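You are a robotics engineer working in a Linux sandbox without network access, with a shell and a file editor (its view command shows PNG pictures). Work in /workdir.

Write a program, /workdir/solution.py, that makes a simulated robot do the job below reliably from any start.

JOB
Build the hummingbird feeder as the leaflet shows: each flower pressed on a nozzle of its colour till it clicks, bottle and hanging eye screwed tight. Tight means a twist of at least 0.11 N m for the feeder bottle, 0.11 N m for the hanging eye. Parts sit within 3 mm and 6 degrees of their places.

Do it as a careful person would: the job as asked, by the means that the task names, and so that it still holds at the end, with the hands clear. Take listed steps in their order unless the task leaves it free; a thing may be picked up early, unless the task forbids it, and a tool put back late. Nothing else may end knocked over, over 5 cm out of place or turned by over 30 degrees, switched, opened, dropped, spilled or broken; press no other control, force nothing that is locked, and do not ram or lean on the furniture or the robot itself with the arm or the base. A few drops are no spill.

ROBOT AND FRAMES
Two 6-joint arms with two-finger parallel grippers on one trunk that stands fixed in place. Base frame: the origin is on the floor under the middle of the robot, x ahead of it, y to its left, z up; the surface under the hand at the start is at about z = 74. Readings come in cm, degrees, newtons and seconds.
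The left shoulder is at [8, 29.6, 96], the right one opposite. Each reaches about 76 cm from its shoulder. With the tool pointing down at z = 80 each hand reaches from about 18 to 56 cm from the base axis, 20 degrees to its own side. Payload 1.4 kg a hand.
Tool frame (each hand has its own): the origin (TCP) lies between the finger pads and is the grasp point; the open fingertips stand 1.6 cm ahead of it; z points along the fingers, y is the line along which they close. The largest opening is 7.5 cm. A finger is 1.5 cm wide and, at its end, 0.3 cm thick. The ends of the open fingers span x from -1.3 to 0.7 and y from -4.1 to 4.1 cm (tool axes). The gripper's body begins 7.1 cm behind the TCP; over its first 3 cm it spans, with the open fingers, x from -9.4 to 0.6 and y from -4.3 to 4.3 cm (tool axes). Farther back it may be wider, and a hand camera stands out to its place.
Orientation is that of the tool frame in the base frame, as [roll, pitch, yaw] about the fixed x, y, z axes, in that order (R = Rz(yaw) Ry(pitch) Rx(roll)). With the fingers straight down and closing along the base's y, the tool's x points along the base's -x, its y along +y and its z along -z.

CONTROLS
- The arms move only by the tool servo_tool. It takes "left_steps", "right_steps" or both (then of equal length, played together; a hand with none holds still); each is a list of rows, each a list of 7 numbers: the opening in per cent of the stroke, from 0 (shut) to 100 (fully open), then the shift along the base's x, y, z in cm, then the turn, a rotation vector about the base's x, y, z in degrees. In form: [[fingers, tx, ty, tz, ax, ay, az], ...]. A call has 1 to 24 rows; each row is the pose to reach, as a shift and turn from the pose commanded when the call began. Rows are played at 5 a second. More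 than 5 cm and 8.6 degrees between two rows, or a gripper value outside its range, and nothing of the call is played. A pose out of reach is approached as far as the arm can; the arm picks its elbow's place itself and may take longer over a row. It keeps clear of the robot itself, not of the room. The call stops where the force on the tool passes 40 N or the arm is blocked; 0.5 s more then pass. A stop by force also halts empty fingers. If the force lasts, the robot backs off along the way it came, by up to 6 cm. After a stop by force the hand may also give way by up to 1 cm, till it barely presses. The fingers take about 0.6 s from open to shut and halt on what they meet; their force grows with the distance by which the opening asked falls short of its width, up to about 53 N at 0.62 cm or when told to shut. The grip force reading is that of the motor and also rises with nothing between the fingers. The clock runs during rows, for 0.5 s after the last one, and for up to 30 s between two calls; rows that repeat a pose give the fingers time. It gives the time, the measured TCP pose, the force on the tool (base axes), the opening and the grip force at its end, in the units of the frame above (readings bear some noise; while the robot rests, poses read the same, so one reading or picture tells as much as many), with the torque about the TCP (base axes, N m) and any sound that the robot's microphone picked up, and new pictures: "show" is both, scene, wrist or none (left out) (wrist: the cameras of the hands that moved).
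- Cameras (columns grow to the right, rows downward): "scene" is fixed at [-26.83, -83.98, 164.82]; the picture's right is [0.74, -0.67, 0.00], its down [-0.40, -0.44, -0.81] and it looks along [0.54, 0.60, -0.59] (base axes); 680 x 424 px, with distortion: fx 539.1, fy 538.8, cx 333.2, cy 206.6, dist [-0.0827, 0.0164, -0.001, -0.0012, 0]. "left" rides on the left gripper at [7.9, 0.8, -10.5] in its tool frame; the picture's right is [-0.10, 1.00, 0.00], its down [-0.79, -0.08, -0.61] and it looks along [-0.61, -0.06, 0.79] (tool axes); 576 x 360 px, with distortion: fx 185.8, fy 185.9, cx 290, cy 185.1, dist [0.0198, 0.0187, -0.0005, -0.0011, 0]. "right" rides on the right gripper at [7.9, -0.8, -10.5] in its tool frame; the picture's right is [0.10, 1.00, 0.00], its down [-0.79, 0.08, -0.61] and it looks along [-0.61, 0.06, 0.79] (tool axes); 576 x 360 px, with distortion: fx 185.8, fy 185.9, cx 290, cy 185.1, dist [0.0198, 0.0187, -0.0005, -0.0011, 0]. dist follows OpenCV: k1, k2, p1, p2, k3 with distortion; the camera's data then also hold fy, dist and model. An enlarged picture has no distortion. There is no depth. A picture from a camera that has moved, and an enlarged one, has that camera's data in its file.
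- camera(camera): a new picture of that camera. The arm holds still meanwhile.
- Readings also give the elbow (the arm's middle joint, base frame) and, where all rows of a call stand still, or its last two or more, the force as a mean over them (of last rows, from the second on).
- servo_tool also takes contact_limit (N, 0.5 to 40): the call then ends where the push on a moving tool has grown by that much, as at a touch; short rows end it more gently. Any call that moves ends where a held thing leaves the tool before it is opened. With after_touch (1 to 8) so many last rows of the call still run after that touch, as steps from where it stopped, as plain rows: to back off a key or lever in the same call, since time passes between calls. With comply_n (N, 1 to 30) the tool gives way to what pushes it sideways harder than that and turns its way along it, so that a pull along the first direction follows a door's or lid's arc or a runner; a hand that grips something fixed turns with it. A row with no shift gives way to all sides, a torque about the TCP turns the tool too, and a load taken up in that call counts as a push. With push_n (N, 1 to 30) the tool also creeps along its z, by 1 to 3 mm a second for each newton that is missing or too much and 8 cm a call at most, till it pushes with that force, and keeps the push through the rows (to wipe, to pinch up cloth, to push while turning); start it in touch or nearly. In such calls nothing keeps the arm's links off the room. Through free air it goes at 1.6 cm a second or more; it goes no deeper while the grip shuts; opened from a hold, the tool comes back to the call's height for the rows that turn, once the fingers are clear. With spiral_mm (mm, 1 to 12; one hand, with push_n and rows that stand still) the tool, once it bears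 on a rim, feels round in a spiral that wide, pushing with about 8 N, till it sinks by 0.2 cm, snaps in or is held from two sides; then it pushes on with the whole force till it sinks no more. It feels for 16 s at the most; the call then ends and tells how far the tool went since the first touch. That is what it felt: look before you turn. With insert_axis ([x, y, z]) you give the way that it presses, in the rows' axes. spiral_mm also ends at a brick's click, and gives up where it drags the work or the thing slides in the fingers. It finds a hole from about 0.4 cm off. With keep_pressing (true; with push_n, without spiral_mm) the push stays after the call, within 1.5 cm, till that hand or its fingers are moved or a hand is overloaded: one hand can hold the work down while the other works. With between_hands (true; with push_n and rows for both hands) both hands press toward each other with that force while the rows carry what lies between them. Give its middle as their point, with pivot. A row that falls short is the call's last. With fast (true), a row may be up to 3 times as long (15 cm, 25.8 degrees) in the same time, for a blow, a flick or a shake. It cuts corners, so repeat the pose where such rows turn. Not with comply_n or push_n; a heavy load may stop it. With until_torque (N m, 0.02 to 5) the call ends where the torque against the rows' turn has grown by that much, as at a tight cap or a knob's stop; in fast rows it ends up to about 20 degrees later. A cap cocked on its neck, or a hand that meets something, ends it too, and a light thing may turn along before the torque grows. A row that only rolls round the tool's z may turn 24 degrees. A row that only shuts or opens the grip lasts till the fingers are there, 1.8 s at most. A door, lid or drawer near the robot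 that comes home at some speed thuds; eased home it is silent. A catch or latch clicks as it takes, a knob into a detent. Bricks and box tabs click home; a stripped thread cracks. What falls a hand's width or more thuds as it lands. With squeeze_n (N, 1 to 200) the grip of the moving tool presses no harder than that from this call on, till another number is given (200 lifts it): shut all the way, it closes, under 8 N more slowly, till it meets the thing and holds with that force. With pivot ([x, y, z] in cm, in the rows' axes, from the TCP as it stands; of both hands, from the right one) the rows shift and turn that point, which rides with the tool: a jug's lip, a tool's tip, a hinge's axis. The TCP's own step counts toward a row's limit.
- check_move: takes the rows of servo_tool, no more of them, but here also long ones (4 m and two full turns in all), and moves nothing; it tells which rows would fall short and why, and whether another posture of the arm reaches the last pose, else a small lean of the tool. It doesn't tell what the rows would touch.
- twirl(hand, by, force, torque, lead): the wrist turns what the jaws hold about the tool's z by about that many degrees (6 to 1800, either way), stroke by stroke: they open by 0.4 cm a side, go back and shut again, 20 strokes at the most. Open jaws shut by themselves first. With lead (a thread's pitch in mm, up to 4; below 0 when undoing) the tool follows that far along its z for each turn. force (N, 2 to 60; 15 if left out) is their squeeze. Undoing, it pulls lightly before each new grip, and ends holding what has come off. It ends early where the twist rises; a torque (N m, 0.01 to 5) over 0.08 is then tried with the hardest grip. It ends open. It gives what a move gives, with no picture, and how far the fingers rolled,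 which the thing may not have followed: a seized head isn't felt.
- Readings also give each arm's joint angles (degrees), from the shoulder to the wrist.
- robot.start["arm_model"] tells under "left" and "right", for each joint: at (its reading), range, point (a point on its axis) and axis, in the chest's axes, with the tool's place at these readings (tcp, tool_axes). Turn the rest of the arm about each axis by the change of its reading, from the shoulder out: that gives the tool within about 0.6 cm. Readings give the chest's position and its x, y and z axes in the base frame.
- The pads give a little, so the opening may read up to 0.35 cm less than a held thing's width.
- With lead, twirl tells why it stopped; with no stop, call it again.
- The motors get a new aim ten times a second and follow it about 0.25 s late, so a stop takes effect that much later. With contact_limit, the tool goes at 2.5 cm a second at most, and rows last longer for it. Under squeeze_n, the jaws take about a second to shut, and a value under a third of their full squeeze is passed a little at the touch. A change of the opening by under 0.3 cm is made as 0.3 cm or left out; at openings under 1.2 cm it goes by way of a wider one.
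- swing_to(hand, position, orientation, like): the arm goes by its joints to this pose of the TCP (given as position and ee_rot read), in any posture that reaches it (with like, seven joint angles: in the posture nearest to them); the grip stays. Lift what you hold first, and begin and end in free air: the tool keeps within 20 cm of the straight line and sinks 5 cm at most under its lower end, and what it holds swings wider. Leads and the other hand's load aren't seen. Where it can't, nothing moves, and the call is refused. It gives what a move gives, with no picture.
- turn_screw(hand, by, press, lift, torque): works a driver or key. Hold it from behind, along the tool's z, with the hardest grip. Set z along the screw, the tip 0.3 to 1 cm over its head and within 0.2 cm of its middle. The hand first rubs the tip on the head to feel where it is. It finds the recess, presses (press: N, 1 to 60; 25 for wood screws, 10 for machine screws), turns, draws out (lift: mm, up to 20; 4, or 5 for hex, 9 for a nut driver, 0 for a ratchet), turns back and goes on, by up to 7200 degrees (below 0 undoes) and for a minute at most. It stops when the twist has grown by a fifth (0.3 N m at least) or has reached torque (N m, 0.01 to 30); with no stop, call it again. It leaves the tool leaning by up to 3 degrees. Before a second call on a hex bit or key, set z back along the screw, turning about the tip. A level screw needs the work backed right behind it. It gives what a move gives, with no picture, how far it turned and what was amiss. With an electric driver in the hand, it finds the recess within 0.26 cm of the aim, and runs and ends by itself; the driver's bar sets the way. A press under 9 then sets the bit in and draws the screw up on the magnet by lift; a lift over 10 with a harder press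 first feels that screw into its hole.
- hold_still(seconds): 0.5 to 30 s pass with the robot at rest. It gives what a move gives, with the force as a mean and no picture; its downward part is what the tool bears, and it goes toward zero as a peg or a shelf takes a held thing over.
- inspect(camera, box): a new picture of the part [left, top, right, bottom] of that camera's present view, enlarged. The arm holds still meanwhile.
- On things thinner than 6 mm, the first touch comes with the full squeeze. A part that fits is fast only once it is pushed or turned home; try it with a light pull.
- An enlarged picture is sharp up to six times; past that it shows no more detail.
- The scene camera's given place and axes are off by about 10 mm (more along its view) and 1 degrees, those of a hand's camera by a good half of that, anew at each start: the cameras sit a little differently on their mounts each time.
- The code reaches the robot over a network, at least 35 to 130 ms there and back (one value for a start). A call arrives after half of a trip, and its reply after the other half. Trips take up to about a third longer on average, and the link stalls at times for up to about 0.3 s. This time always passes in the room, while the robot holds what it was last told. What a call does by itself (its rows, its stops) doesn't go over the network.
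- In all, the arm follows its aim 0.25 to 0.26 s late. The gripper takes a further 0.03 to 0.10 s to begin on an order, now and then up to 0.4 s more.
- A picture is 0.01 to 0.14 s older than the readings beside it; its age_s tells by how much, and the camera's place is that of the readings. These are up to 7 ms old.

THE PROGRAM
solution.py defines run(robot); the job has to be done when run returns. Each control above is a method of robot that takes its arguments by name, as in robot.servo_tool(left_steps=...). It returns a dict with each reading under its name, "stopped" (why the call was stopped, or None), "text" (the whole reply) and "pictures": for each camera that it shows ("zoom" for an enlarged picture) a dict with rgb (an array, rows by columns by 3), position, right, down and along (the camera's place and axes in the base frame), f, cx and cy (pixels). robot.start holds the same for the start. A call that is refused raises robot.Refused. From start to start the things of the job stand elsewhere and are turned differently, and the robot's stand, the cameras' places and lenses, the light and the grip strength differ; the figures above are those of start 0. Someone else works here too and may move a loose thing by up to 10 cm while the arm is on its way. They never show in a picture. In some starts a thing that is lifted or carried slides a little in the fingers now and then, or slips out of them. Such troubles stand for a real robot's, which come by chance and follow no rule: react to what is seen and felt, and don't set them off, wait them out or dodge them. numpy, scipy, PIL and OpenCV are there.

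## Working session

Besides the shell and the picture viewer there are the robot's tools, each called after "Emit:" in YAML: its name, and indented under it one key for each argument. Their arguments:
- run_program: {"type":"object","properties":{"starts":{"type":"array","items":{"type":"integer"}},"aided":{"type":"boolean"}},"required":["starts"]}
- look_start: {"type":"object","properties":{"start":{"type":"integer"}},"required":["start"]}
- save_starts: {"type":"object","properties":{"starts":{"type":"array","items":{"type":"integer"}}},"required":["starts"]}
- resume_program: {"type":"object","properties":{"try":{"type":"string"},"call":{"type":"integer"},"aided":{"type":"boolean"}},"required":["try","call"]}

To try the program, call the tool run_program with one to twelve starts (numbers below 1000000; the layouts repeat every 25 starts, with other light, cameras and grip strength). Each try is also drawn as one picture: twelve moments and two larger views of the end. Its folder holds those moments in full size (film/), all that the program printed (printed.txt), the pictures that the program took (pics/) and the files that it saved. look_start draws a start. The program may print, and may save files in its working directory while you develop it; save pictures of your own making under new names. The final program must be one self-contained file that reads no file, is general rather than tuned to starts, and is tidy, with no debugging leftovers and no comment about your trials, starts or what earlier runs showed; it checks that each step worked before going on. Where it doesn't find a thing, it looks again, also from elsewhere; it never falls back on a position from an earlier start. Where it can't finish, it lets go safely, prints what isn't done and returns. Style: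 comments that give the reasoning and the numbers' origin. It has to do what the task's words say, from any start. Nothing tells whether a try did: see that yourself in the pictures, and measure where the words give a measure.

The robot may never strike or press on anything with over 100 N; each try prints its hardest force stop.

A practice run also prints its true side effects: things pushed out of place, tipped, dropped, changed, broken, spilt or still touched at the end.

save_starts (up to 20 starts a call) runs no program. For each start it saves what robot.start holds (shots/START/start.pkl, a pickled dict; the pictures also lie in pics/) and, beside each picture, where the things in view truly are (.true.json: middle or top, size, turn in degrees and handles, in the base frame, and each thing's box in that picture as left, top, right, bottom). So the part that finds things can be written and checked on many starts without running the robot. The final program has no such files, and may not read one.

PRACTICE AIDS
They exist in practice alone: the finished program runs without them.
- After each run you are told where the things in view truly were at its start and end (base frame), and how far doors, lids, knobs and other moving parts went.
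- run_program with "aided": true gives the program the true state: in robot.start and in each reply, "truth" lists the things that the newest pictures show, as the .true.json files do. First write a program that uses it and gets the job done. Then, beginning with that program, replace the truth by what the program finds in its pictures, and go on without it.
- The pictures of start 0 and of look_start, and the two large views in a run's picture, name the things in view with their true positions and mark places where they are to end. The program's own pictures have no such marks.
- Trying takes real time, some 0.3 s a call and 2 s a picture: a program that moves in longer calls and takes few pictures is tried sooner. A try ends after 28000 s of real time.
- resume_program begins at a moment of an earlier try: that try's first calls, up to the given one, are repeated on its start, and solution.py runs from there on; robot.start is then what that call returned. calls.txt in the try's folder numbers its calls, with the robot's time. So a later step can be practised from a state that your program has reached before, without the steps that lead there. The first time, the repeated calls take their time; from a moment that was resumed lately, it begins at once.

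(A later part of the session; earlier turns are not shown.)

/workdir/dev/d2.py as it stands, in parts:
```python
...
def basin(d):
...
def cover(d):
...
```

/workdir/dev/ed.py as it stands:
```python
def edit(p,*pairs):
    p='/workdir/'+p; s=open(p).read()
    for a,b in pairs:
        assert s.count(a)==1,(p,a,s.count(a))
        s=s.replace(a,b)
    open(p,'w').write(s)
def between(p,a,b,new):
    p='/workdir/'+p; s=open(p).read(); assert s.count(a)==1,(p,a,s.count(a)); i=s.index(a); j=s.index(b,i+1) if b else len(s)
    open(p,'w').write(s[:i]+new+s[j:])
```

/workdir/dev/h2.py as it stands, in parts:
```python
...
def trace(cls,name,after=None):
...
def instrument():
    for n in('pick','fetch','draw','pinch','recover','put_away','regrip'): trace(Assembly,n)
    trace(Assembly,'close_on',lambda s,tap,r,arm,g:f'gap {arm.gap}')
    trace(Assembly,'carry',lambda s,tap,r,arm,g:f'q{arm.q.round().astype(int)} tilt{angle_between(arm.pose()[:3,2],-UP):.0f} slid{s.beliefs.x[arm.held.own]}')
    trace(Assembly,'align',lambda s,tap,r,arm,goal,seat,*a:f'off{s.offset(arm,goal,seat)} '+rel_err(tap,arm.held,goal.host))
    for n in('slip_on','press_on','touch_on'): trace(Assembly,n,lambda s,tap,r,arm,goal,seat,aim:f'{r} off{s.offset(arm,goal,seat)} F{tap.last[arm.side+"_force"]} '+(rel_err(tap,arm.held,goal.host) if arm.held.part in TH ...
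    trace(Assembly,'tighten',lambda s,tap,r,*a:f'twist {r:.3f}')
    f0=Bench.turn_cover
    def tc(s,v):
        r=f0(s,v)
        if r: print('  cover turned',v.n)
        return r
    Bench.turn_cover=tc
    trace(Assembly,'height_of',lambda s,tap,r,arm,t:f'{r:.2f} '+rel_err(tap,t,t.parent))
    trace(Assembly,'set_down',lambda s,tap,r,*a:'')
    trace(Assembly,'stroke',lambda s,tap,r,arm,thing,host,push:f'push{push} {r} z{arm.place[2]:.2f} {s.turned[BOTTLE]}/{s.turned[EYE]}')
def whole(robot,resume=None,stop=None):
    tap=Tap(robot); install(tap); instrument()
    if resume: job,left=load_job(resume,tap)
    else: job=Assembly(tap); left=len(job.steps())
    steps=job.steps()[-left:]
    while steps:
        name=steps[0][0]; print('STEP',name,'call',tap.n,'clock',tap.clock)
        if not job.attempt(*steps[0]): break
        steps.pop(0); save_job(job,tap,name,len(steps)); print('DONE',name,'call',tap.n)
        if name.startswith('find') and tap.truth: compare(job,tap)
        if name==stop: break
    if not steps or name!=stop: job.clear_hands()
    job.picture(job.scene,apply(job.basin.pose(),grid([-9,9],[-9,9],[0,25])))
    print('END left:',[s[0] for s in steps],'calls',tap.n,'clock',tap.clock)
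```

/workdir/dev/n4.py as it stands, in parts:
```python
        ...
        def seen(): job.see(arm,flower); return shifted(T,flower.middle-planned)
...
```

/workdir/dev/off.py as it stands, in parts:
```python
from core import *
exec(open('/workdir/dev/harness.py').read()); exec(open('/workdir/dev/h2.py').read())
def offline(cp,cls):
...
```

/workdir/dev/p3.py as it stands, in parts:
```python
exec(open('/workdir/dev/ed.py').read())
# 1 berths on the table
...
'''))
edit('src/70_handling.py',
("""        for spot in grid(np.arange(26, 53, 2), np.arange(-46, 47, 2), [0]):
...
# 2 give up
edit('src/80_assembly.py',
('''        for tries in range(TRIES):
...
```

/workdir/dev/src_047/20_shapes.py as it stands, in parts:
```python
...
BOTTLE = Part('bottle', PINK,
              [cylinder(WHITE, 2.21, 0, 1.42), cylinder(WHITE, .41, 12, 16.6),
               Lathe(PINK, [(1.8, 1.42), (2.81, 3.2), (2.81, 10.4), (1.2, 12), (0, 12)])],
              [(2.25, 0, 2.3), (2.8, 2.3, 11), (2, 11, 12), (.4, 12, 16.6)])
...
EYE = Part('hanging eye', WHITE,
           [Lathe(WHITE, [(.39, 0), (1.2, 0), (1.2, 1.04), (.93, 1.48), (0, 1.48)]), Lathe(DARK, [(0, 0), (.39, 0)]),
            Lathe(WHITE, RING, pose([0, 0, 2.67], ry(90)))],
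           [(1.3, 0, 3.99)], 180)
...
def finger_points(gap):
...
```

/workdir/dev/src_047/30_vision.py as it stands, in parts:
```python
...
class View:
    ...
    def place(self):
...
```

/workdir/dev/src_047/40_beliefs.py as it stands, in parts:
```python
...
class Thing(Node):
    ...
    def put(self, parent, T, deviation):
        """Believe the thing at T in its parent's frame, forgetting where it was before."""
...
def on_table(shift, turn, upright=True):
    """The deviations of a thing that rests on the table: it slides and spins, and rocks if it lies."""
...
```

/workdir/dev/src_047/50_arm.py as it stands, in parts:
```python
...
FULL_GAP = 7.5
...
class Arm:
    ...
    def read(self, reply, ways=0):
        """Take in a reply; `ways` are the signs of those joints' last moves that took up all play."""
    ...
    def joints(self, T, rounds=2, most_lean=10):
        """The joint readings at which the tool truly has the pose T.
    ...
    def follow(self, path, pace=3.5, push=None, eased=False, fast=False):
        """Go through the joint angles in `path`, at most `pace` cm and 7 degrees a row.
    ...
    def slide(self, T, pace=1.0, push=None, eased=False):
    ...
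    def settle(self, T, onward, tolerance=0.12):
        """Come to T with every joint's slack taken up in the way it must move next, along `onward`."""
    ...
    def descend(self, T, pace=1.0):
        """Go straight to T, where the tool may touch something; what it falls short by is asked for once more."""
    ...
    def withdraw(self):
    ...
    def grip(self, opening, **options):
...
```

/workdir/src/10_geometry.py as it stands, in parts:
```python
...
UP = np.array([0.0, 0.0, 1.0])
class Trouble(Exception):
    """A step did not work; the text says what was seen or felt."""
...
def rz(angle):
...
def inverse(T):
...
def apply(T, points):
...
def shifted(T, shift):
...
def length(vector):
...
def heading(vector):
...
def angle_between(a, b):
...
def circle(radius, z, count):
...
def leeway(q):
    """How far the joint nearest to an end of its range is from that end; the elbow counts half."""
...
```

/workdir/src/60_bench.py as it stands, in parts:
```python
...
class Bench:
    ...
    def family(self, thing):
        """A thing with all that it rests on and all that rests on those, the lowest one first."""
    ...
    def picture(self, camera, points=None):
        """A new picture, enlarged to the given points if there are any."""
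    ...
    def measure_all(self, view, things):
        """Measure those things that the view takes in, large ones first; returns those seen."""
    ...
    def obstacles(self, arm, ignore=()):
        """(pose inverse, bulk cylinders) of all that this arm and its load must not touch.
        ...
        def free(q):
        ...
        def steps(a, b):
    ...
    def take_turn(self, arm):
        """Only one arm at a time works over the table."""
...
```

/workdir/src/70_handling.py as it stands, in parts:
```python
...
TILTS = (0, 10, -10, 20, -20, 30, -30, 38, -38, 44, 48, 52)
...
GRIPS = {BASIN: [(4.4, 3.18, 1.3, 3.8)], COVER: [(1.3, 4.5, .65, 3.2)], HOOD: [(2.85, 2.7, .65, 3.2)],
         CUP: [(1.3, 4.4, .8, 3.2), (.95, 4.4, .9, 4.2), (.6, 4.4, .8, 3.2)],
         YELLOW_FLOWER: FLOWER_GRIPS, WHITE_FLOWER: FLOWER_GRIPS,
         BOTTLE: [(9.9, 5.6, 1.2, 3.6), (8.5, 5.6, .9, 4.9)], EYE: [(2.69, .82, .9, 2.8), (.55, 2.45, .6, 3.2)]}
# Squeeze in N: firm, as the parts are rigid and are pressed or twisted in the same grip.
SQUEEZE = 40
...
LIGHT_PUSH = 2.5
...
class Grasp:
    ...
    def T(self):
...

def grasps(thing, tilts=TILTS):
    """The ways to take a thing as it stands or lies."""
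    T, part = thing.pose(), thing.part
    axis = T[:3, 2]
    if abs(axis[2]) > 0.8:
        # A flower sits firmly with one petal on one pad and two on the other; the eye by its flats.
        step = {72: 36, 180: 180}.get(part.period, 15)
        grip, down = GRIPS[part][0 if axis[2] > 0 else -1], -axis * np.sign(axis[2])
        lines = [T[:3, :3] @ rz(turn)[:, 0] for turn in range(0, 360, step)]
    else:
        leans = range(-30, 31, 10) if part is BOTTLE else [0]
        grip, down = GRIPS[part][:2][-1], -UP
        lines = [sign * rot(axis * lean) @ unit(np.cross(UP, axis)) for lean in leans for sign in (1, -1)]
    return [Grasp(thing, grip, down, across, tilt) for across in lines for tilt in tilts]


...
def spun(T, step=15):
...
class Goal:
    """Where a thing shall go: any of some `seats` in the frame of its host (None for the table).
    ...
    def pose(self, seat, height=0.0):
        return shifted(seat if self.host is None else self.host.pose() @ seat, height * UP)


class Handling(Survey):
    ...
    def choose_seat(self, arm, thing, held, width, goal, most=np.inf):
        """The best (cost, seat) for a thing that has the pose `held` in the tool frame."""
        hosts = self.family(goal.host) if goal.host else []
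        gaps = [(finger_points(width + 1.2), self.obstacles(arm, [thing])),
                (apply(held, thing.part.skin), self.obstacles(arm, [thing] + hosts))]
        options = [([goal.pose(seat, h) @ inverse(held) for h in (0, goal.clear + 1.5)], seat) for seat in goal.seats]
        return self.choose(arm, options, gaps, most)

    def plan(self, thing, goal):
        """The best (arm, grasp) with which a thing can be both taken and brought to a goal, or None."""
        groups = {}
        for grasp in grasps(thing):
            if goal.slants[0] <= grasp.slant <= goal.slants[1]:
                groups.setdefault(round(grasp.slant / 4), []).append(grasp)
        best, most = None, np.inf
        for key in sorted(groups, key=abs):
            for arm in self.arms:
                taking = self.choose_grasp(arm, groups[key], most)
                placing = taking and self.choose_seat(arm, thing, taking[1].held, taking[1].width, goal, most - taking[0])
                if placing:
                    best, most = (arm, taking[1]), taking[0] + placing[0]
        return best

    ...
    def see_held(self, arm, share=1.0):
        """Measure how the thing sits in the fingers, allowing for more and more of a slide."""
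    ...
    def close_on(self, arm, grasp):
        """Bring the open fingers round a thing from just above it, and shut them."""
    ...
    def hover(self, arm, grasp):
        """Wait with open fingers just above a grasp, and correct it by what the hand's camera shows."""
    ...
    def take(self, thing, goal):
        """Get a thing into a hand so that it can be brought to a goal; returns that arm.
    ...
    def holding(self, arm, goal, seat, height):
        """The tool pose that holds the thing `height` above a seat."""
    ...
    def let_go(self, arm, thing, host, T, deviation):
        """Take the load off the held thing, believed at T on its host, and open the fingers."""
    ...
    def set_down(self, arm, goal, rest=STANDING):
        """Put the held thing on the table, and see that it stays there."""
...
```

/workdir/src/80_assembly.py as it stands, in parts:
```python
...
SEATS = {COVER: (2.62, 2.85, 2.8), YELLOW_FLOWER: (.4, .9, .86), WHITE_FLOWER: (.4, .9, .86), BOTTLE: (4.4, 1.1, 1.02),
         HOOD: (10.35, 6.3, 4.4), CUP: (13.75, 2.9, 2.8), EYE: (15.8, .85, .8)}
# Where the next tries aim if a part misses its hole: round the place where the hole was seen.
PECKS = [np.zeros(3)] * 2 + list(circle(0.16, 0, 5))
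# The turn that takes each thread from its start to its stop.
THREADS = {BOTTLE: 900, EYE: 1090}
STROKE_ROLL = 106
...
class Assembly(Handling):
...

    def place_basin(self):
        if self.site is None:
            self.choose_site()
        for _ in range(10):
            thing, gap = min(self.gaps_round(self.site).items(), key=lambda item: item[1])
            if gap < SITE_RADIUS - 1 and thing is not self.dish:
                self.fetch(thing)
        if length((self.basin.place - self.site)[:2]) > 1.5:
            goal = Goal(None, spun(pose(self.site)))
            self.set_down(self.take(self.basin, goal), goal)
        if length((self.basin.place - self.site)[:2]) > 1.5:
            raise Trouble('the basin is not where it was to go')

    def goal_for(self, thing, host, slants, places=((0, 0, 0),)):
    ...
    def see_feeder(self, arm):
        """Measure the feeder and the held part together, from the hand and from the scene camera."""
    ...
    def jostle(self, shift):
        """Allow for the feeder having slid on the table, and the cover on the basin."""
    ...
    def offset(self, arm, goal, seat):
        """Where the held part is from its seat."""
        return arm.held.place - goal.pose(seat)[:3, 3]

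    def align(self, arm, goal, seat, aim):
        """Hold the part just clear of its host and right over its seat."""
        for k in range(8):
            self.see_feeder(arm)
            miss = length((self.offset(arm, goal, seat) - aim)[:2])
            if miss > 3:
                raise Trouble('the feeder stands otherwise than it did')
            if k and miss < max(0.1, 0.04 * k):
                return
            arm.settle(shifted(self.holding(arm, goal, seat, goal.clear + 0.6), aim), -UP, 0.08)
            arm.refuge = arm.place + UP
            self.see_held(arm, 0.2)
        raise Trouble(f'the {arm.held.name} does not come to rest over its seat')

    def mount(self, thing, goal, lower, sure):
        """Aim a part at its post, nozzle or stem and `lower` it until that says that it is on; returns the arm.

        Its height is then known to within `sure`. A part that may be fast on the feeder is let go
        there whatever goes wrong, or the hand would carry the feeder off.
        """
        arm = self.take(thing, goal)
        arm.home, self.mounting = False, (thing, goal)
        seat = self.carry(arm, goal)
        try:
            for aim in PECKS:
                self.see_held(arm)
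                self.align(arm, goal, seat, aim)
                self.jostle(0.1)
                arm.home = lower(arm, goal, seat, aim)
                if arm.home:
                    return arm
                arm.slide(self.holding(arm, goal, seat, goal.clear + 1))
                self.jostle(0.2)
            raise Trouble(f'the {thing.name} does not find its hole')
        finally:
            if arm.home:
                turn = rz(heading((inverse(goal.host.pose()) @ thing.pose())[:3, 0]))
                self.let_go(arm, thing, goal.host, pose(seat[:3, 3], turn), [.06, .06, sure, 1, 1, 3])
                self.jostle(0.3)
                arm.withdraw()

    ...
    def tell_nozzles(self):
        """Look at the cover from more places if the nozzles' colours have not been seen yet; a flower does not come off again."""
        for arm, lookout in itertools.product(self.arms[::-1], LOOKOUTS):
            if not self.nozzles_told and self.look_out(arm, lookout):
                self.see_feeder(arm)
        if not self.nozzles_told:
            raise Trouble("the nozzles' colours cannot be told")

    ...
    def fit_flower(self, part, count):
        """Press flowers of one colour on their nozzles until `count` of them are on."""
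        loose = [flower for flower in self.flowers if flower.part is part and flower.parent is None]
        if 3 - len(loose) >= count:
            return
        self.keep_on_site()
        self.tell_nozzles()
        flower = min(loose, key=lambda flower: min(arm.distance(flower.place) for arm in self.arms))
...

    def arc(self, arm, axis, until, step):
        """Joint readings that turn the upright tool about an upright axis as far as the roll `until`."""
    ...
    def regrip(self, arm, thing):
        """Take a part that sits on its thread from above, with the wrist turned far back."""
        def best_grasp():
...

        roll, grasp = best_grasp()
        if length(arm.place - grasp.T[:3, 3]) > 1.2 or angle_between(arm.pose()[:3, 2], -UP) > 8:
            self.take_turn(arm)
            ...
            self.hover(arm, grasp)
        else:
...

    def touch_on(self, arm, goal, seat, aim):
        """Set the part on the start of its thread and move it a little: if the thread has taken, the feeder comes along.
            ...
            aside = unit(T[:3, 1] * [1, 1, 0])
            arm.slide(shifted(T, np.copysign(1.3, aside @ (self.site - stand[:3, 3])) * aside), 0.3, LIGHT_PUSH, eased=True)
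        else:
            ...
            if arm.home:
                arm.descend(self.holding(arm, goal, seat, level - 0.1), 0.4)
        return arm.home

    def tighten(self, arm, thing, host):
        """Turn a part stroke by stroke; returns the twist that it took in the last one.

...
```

```bash
cd /workdir; cat > dev/p4.py <<'E'
exec(open('/workdir/dev/ed.py').read())
edit('src/70_handling.py',
("""# Squeeze in N: firm""","""# With the cover on, only the end of the basin's post stands free.
POST_END = (5.1, 3.18, .45, 3.2)
# Squeeze in N: firm"""),
('''def grasps(thing, tilts=TILTS):''','''def grasps(thing, tilts=TILTS, covered=False):'''),
("""        grip, down = GRIPS[part][0 if axis[2] > 0 else -1], -axis * np.sign(axis[2])
""","""        grip, down = POST_END if covered else GRIPS[part][0 if axis[2] > 0 else -1], -axis * np.sign(axis[2])
"""),
("""        return shifted(seat if self.host is None else self.host.pose() @ seat, height * UP)
""","""        raised = shifted(seat, height * UP)
        return raised if self.host is None else self.host.pose() @ raised
"""),
("""        gaps = [(finger_points(width + 1.2), self.obstacles(arm, [thing])),
                (apply(held, thing.part.skin), self.obstacles(arm, [thing] + hosts))]
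""","""        gaps = [(finger_points(width + 1.2), self.obstacles(arm, self.family(thing))),
                (apply(held, thing.part.skin), self.obstacles(arm, self.family(thing) + hosts))]
"""),
("        for grasp in grasps(thing):\n","        for grasp in grasps(thing, covered=self.cover.parent is thing):\n"))
edit('src/80_assembly.py',
("""# Where the next tries aim if a part misses its hole: round the place where the hole was seen.
PECKS = [np.zeros(3)] * 2 + list(circle(0.16, 0, 5))
""","""# Where the tries aim, along and across the scene camera's line of sight; its errors are mostly along it.
PECKS = [(0, 0), (0, 0), (-.17, 0), (.17, 0), (0, -.17), (0, .17), (-.32, 0), (.32, 0)]
"""),
("""    def place_basin(self):
""","""    def way_to_site(self):
        return (self.site - self.basin.place) * [1, 1, 0]

    def place_basin(self):
"""),
("""        if length((self.basin.place - self.site)[:2]) > 1.5:
            goal = Goal(None, spun(pose(self.site)))
            self.set_down(self.take(self.basin, goal), goal)
        if length((self.basin.place - self.site)[:2]) > 1.5:
            raise Trouble('the basin is not where it was to go')
""","""        if length(self.way_to_site()) > 1.5:
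            goal = Goal(None, spun(pose(self.site)))
            self.set_down(self.take(self.basin, goal), goal)
            self.jostle(0.3)
        if length(self.way_to_site()) > 1.5:
            raise Trouble('the basin is not where it was to go')
"""),
("""        self.keep_on_site()
""","""        if length(self.way_to_site()) > 3:  # someone has moved it
            self.place_basin()
"""),
('''        """Where the held part is from its seat."""
        return arm.held.place - goal.pose(seat)[:3, 3]
''','''        """Where the held part is from its seat: how far beside the seat's axis, and how far up it."""
        height = (arm.held.place - goal.pose(seat)[:3, 3]) @ goal.host.pose()[:3, 2]
        return arm.held.place - goal.pose(seat, height)[:3, 3] + height * UP
'''),
('''        """Hold the part just clear of its host and right over its seat."""
        for k in range(8):
            self.see_feeder(arm)
            miss = length((self.offset(arm, goal, seat) - aim)[:2])
            if miss > 3:
                raise Trouble('the feeder stands otherwise than it did')
            if k and miss < max(0.1, 0.04 * k):
                return
            arm.settle(shifted(self.holding(arm, goal, seat, goal.clear + 0.6), aim), -UP, 0.08)
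            arm.refuge = arm.place + UP
''','''        """Hold the part right over its seat, with its hole just clear of the post, nozzle or stem."""
        _, clear, catch = SEATS[arm.held.part]
        near = goal.clear - (clear - catch) + 0.65
        for k in range(8):
            self.see_feeder(arm)
            offset = self.offset(arm, goal, seat) - aim
            miss = length(offset[:2])
            if miss > 3:
                raise Trouble('the feeder stands otherwise than it did')
            if k and miss < max(0.1, 0.04 * k) and offset[2] < near + 1:
                return
            # The hood's skirt comes down round the stem only when it is roughly in place.
            arm.settle(shifted(self.holding(arm, goal, seat, near if miss < 1 else goal.clear + 0.6), aim), -UP, 0.08)
            arm.refuge = self.holding(arm, goal, seat, goal.clear + 1.6)[:3, 3]
'''),
("""            for aim in PECKS:
                self.see_held(arm)
""","""            for peck in PECKS:
                aim = rz(heading(self.site - self.scene.place)) @ [*peck, 0]
                self.see_held(arm)
"""),
("; a flower does not come off again.",", as a flower is pressed on for good."))
between('src/80_assembly.py',"        roll, grasp = best_grasp()\n","    def touch_on(",'''        def in_hand(grasp):
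            return length(arm.place - grasp.T[:3, 3]) < 1.2 and angle_between(arm.pose()[:3, 2], -UP) < 8

        roll, grasp = best_grasp()
        if in_hand(grasp):
            arm.grip(2 * thing.part.radius + 2.2)
            arm.follow(self.arc(arm, apply(thing.pose(), grasp.point), roll, 18), fast=True)
            if not self.measure_all(self.picture(arm.camera), self.family(thing)):
                self.see_feeder(arm)
            grasp = best_grasp()[1]
        if in_hand(grasp):
            arm.settle(shifted(grasp.T, 0.3 * UP), -UP, 0.15)
        else:
            if arm.refuge is not None:
                arm.withdraw()
            self.take_turn(arm)
            arm.opening = min(FULL_GAP, 2 * thing.part.radius + 1.8)
            self.hover(arm, grasp)
        self.close_on(arm, grasp)

    def shove(self, arm):
        """Slide the feeder back to its site by the part that is held on its thread; false if it is there or cannot be."""
        start, stand = arm.pose(), self.basin.pose()
        for shift in (self.way_to_site(), 0.6 * self.way_to_site()):
            if length(shift) > 2.5 and leeway(arm.joints(shifted(start, shift), 1, 0)) > -3:
                arm.slide(shifted(start, shift), 0.6, LIGHT_PUSH, eased=True)
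                self.basin.put(None, shifted(stand, (arm.place - start[:3, 3]) * [1, 1, 0]), on_table(0.5, 0))
                return True
        return False

    def wind(self, arm, thing, push):
        """Turn the held part clockwise as far as the wrist goes; returns the twists read."""
        path, twists = self.arc(arm, apply(thing.pose(), GRIPS[thing.part][0][0] * UP), -STROKE_ROLL, -7), []
        arm.follow(path[:1], 1, push)
        for first in range(1, len(path), 6):
            arm.follow(path[first:first + 6], 3, push)
            twists.append(arm.twist)
        self.turned[thing.part] += 7 * (len(path) - 1)
        return twists

    def stroke(self, arm, thing, host, push):
        """Grip a part anew, wind it on and let go of it on its thread, whatever happens; returns the twists read."""
        for _ in range(4):
            self.regrip(arm, thing)
            try:
                if not self.shove(arm):
                    return self.wind(arm, thing, push)
            finally:
                z, _, catch = SEATS[thing.part]
                z += catch * max(0, 1 - self.turned[thing.part] / THREADS[thing.part])
                turn = rz(heading((inverse(host.pose()) @ thing.pose())[:3, 0]))
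                self.let_go(arm, thing, host, pose(z * UP, turn), [.03, .03, .15, .3, .3, 4])
                self.jostle(0.35)
        raise Trouble('the feeder does not come back to its site')

''')
edit('src/80_assembly.py',
("""                arm.descend(self.holding(arm, goal, seat, level - 0.1), 0.4)
        return arm.home
""","""                arm.descend(self.holding(arm, goal, seat, level - 0.1), 0.4)
        if arm.home:
            self.shove(arm)
        return arm.home
"""),
("aside @ (self.site - stand[:3, 3])","aside @ self.way_to_site()"))
E
python3 dev/p4.py; dev/mk f1.py; sed -n '/def touch_on/,/def tighten/p' src/80_assembly.py; grep -n "DONE" runs/047_start275/log.txt runs/047_start277/log.txt; cat dev/tb
```

```text
    def touch_on(self, arm, goal, seat, aim):
        """Set the part on the start of its thread and move it a little: if the thread has taken, the feeder comes along.

        The start of a thread holds a pull of about 3 N, enough for the basin but not for the whole
        feeder. So the bottle is lifted, and the eye is moved sideways, where a loose one slides on the stem.
        """
        arm.home, T = True, shifted(self.holding(arm, goal, seat, 0), aim)
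        for push in (0, LIGHT_PUSH):
            arm.slide(T, 0.25, push, eased=True)
        T, stand, level = arm.pose(), self.basin.pose(), self.offset(arm, goal, seat)[2]
        if arm.held is self.eye:
            aside = unit(T[:3, 1] * [1, 1, 0])
            arm.slide(shifted(T, np.copysign(1.3, aside @ self.way_to_site()) * aside), 0.3, LIGHT_PUSH, eased=True)
        else:
            arm.slide(shifted(T, 1.2 * UP), 0.4, 0, eased=True)
        self.basin.unsettle([.4, .4, .5 * (arm.held is self.bottle), 1, 1, 0])
        try:
            self.see_feeder(arm)
            arm.home = length(self.offset(arm, goal, seat) - level * UP) < 0.4
        finally:
            self.basin.put(None, shifted(stand, (self.basin.place - stand[:3, 3]) * [1, 1, 0]), on_table(0.3, 0))
            if arm.home:
                arm.descend(self.holding(arm, goal, seat, level - 0.1), 0.4)
        if arm.home:
            self.shove(arm)
        return arm.home

    def tighten(self, arm, thing, host):
runs/047_start275/log.txt:92:DONE finding the parts call 29
runs/047_start275/log.txt:137:DONE basin call 47
runs/047_start275/log.txt:200:DONE cover call 87
runs/047_start275/log.txt:357:DONE yellow flower 1 call 161
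runs/047_start275/log.txt:414:DONE yellow flower 2 call 190
runs/047_start275/log.txt:488:DONE yellow flower 3 call 223
runs/047_start275/log.txt:556:DONE white flower 1 call 249
runs/047_start275/log.txt:627:DONE white flower 2 call 274
runs/047_start275/log.txt:791:DONE white flower 3 call 351
runs/047_start275/log.txt:1103:DONE bottle call 512
runs/047_start275/log.txt:1190:DONE hood call 553
runs/047_start275/log.txt:1248:DONE ant cup call 582
runs/047_start275/log.txt:1501:DONE hanging eye call 732
runs/047_start277/log.txt:117:DONE finding the parts call 29
runs/047_start277/log.txt:177:DONE basin call 51
runs/047_start277/log.txt:245:DONE cover call 90
runs/047_start277/log.txt:303:DONE yellow flower 1 call 118
runs/047_start277/log.txt:376:DONE yellow flower 2 call 152
runs/047_start277/log.txt:527:DONE yellow flower 3 call 228
runs/047_start277/log.txt:599:DONE white flower 1 call 256
runs/047_start277/log.txt:705:DONE white flower 2 call 301
runs/047_start277/log.txt:816:DONE white flower 3 call 346
runs/047_start277/log.txt:1116:DONE bottle call 512
runs/047_start277/log.txt:1275:DONE hood call 608
runs/047_start277/log.txt:1333:DONE ant cup call 635
runs/047_start277/log.txt:1612:DONE hanging eye call 811
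#!/bin/bash
# tb RUN: troubles, odd events and retries of all starts
for d in /workdir/runs/$1*; do echo "== $(basename $d)"; grep -v "None {.stops so far[^}]*}$\|^      fit\|^   \[[0-9]*\] [lr] n\|^   route\|^DONE\|^STEP\|^stat\|heard': 'snap\|true \[" $d/log.txt | grep "^[a-zA-Z]\|^   \[\|False\|draw\|cover turned\|tighten\|put_away" | cut -c1-${2:-150}; done
```

```bash
cd /workdir; python3 - <<'E'
exec(open('/workdir/dev/ed.py').read())
edit('dev/h2.py',("def whole(robot,resume=None,stop=None):","def whole(robot,resume=None,stop=None,hook=None):"),
("    steps=job.steps()[-left:]\n","    if resume and not hasattr(job,'strip'): job.strip=(-35,40); job.nozzles_told=True\n    if hook: hook(job,tap)\n    steps=job.steps()[-left:]\n"),
("    trace(Assembly,'set_down',","    trace(Assembly,'shove',lambda s,tap,r,*a:f'{r} way{s.way_to_site()}')\n    trace(Assembly,'tell_nozzles',lambda s,tap,r,*a:'')\n    trace(Assembly,'set_down',"))
E
cat > dev/g3.py <<'E'
def experiment(robot):
    def hook(job,tap):
        S0=job.site.copy(); print('site',S0)
        job.site=S0+[5,6,0]; job.nozzles_told=False
        screw,wind=job.screw,job.wind
        def screw2(thing,host):
            if thing.parent is not host: job.site=S0.copy()
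            return screw(thing,host)
        def wind2(arm,thing,push):
            r=wind(arm,thing,push); t=job.turned[thing.part]
            if 380<t<500: job.site=S0+([7,-5,0] if thing.part is BOTTLE else [2,6,0])
            if thing.part is EYE and 580<t<720: job.site=S0.copy()
            if thing.part is BOTTLE and 150<t<260:
                job.basin.T=shifted(job.basin.T,[.0,0,0])
            return r
        Assembly.screw=lambda s,*a:screw2(*a); Assembly.wind=lambda s,*a:wind2(*a)
    whole(robot,resume='/workdir/runs/047_start275/cp_white_flower_2.pkl',hook=hook)
E
dev/mk g3.py
```

```text
(no output)
```

Emit:
resume_program:
  try: "047_start275"
  call: 274
  aided: true

```text
start 275: the program ran to its end; ended at 1274 s after 520 calls; force stops 0; side effects: none; picture: runs/048_start275/film.png
truly, at the start (base frame, cm): feeder basin middle [38.7, 4.9, 76.7], turned 156.0 degrees; feeder cover middle [63.3, 15.6, 74.9], turned -13.0 degrees; rain hood middle [45.3, -20.0, 75.7], turned -130.0 degrees; ant cup middle [36.1, -39.9, 75.0], turned -93.0 degrees; yellow feeder flower middle [45.0, 56.8, 75.0], turned -57.0 degrees; white feeder flower middle [45.2, 45.6, 75.0], turned -168.0 degrees; yellow feeder flower middle [38.6, 47.5, 75.0], turned 39.0 degrees; white feeder flower middle [44.3, 38.8, 75.0], turned -29.0 degrees; yellow feeder flower middle [58.6, 44.0, 75.0], turned 159.0 degrees; white feeder flower middle [76.9, 33.6, 75.0], turned -88.0 degrees; feeder bottle middle [64.3, -22.4, 76.8], turned 136.0 degrees; hanging eye middle [59.1, -10.8, 74.9], turned -77.0 degrees
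truly, at the end (base frame, cm): feeder basin middle [31.4, -5.6, 76.7], turned 56.0 degrees; feeder cover middle [31.4, -5.6, 77.5], turned -134.0 degrees; rain hood middle [31.3, -5.6, 90.5], turned 47.0 degrees; ant cup middle [31.4, -5.6, 93.2], turned -16.0 degrees; yellow feeder flower middle [36.2, -6.8, 78.0], turned 48.0 degrees; white feeder flower middle [32.8, -10.3, 78.0], turned 136.0 degrees; yellow feeder flower middle [28.0, -9.1, 78.0], turned -106.0 degrees; white feeder flower middle [34.8, -2.1, 78.0], turned 162.0 degrees; yellow feeder flower middle [30.1, -0.9, 78.0], turned -52.0 degrees; white feeder flower middle [26.7, -4.4, 78.0], turned 91.0 degrees; feeder bottle middle [31.4, -5.6, 86.7], turned -98.0 degrees; hanging eye middle [31.4, -5.6, 96.2], turned 119.0 degrees; corner post middle [40.3, -84.4, 80.3], turned 0.0 degrees
END left: [] calls 794 clock 1273.6
stat {'route': [34.0, 3.0], 'servo_tool': [384.0, 1882.0], 'camera': [53.0, 43.0], 'fit': [444.0, 18.0], 'inspect': [83.0, 65.0]} real 2030
```

```bash
cd /workdir; dev/tb 048 170; grep "shove\|tell_noz\|set_down\|pick\|align\|slip_on\|^site\|DONE\|stroke" runs/048_start275/log.txt | grep -v "shove right False way\[ *-*[01]\.[0-9]* *-*[01]\." | cut -c1-170
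```

```text
== 048_start275
site [30.5 -7.  74. ]
  [438] shove right False way[-0.71 -0.81 -0.  ]
  [453] shove right False way[-0.64 -0.69 -0.  ]
  [476] shove right False way[ 0.87 -0.49 -0.  ]
  [490] shove right False way[ 0.91 -0.4   0.  ]
  [504] shove right False way[ 1.01 -0.39  0.  ]
  [512] tighten right bottle basin twist 0.205
hood: the hood is not where it was
  [627] shove right False way[-1.02  0.2   0.  ]
  [640] shove right False way[-1.02  0.25  0.  ]
  [654] shove right False way[-1.05  0.2   0.  ]
  [699] shove right False way[0.42 2.38 0.  ]
  [733] shove right False way[-0.54 -1.87  0.  ]
  [747] shove right False way[-0.69 -2.04  0.  ]
  [761] shove right False way[-0.71 -2.14  0.  ]
  [778] shove right False way[-0.4  -2.02  0.  ]
  [786] tighten right hanging eye bottle twist 0.180
END left: [] calls 794 clock 1273.6
site [30.5 -7.  74. ]
  [274] pick right basin slant-0 tilt0 at[30 -7 80]
  [294] set_down right  
  [294] tell_nozzles  
  [317] pick left white flower slant30 tilt30 at[64 33 76]
  [338] set_down left   
  [338] pick left white flower slant0 tilt0 at[46 38 77]
  [363] align left    off[-0.01  0.01  1.62] err[ 0.08  0.13 -0.02] tilt1
DONE white flower 3 call 370
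  [370] pick right bottle slant-45 tilt44 at[ 62 -21  77]
  [395] set_down right   
  [395] pick right bottle slant0 tilt0 at[ 50 -33  84]
  [419] align right    off[0.06 0.01 0.49] err[-0.04  0.03 -0.29] tilt0
  [426] shove right True way[-0.27 -0.39 -0.  ]
  [447] stroke right bottle basin  push10 [0.06, 0.03, 0.06, 0.11, 0.11, 0.04] z89.04 217/0
  [461] stroke right bottle basin  push10 [0.05, 0.05, 0.04, 0.11, 0.08] z88.85 427/0
  [468] shove right True way[ 0.56 -0.29 -0.  ]
  [484] stroke right bottle basin  push10 [0.04, 0.07, 0.07, 0.09, 0.09] z88.69 637/0
  [498] stroke right bottle basin  push10 [0.05, 0.1, 0.08, 0.11, 0.04] z88.39 847/0
  [512] stroke right bottle basin  push18 [0.04, 0.27, 0.27, 0.27, 0.31] z88.36 1057/0
DONE bottle call 518
  [518] pick right hood slant0 tilt0 at[ 44 -20  78]
  [523] pick right hood slant0 tilt0 at[ 45 -21  78]
  [544] align right    off[ 0.03 -0.02  4.85] err[ 0.05 -0.02 -0.1 ] tilt0
  [546] slip_on right    True off[-0.05 -0.08  0.02] F[-3.0, -0.8, 0.7] 
DONE hood call 553
  [553] pick right ant cup slant0 tilt0 at[ 35 -39  76]
  [576] align right    off[ 0.01 -0.03  3.38] err[ 0.06  0.03 -0.07] tilt1
  [579] slip_on right    True off[0.02 0.08 0.05] F[4.5, 2.2, 7.0] 
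DONE ant cup call 586
  [586] pick right hanging eye slant-62 tilt44 at[ 58 -10  76]
  [606] align right    off[ 0.04 -0.01  0.7 ] err[ 0.13 -0.16 -0.11] tilt2
  [613] shove right True way[-0.03  0.12  0.  ]
  [633] stroke right hanging eye bottle  push10 [0.08, 0.11, 0.05] z97.90 1057/112
  [648] stroke right hanging eye bottle  push10 [0.01, 0.1, 0.08, 0.08, 0.07] z97.75 1057/294
  [662] stroke right hanging eye bottle  push10 [0.06, 0.06, 0.1, 0.1, 0.05] z97.24 1057/476
  [670] shove right True way[0.38 1.67 0.  ]
  [682] shove right True way[0.27 1.31 0.  ]
  [691] shove right True way[0.24 1.18 0.  ]
  [699] shove right False way[0.42 2.38 0.  ]
  [706] stroke right hanging eye bottle  push10 [0.09, 0.04, 0.09, 0.07] z97.60 1057/644
  [713] shove right True way[-0.37 -1.21  0.  ]
  [725] shove right True way[-0.21 -1.07  0.  ]
  [741] stroke right hanging eye bottle  push10 [0.08, 0.09, 0.08, 0.06, 0.1] z97.72 1057/826
  [747] shove right False way[-0.69 -2.04  0.  ]
  [755] stroke right hanging eye bottle  push10 [0.05, 0.09, 0.08, 0.06, 0.08] z97.44 1057/1008
  [761] shove right False way[-0.71 -2.14  0.  ]
  [769] stroke right hanging eye bottle  push10 [0.03, 0.18, 0.16, 0.14, 0.22] z97.25 1057/1190
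  [778] shove right False way[-0.4  -2.02  0.  ]
  [786] stroke right hanging eye bottle  push18 [0.21, 0.23, 0.26, 0.27, 0.28] z97.03 1057/1365
DONE hanging eye call 792
```

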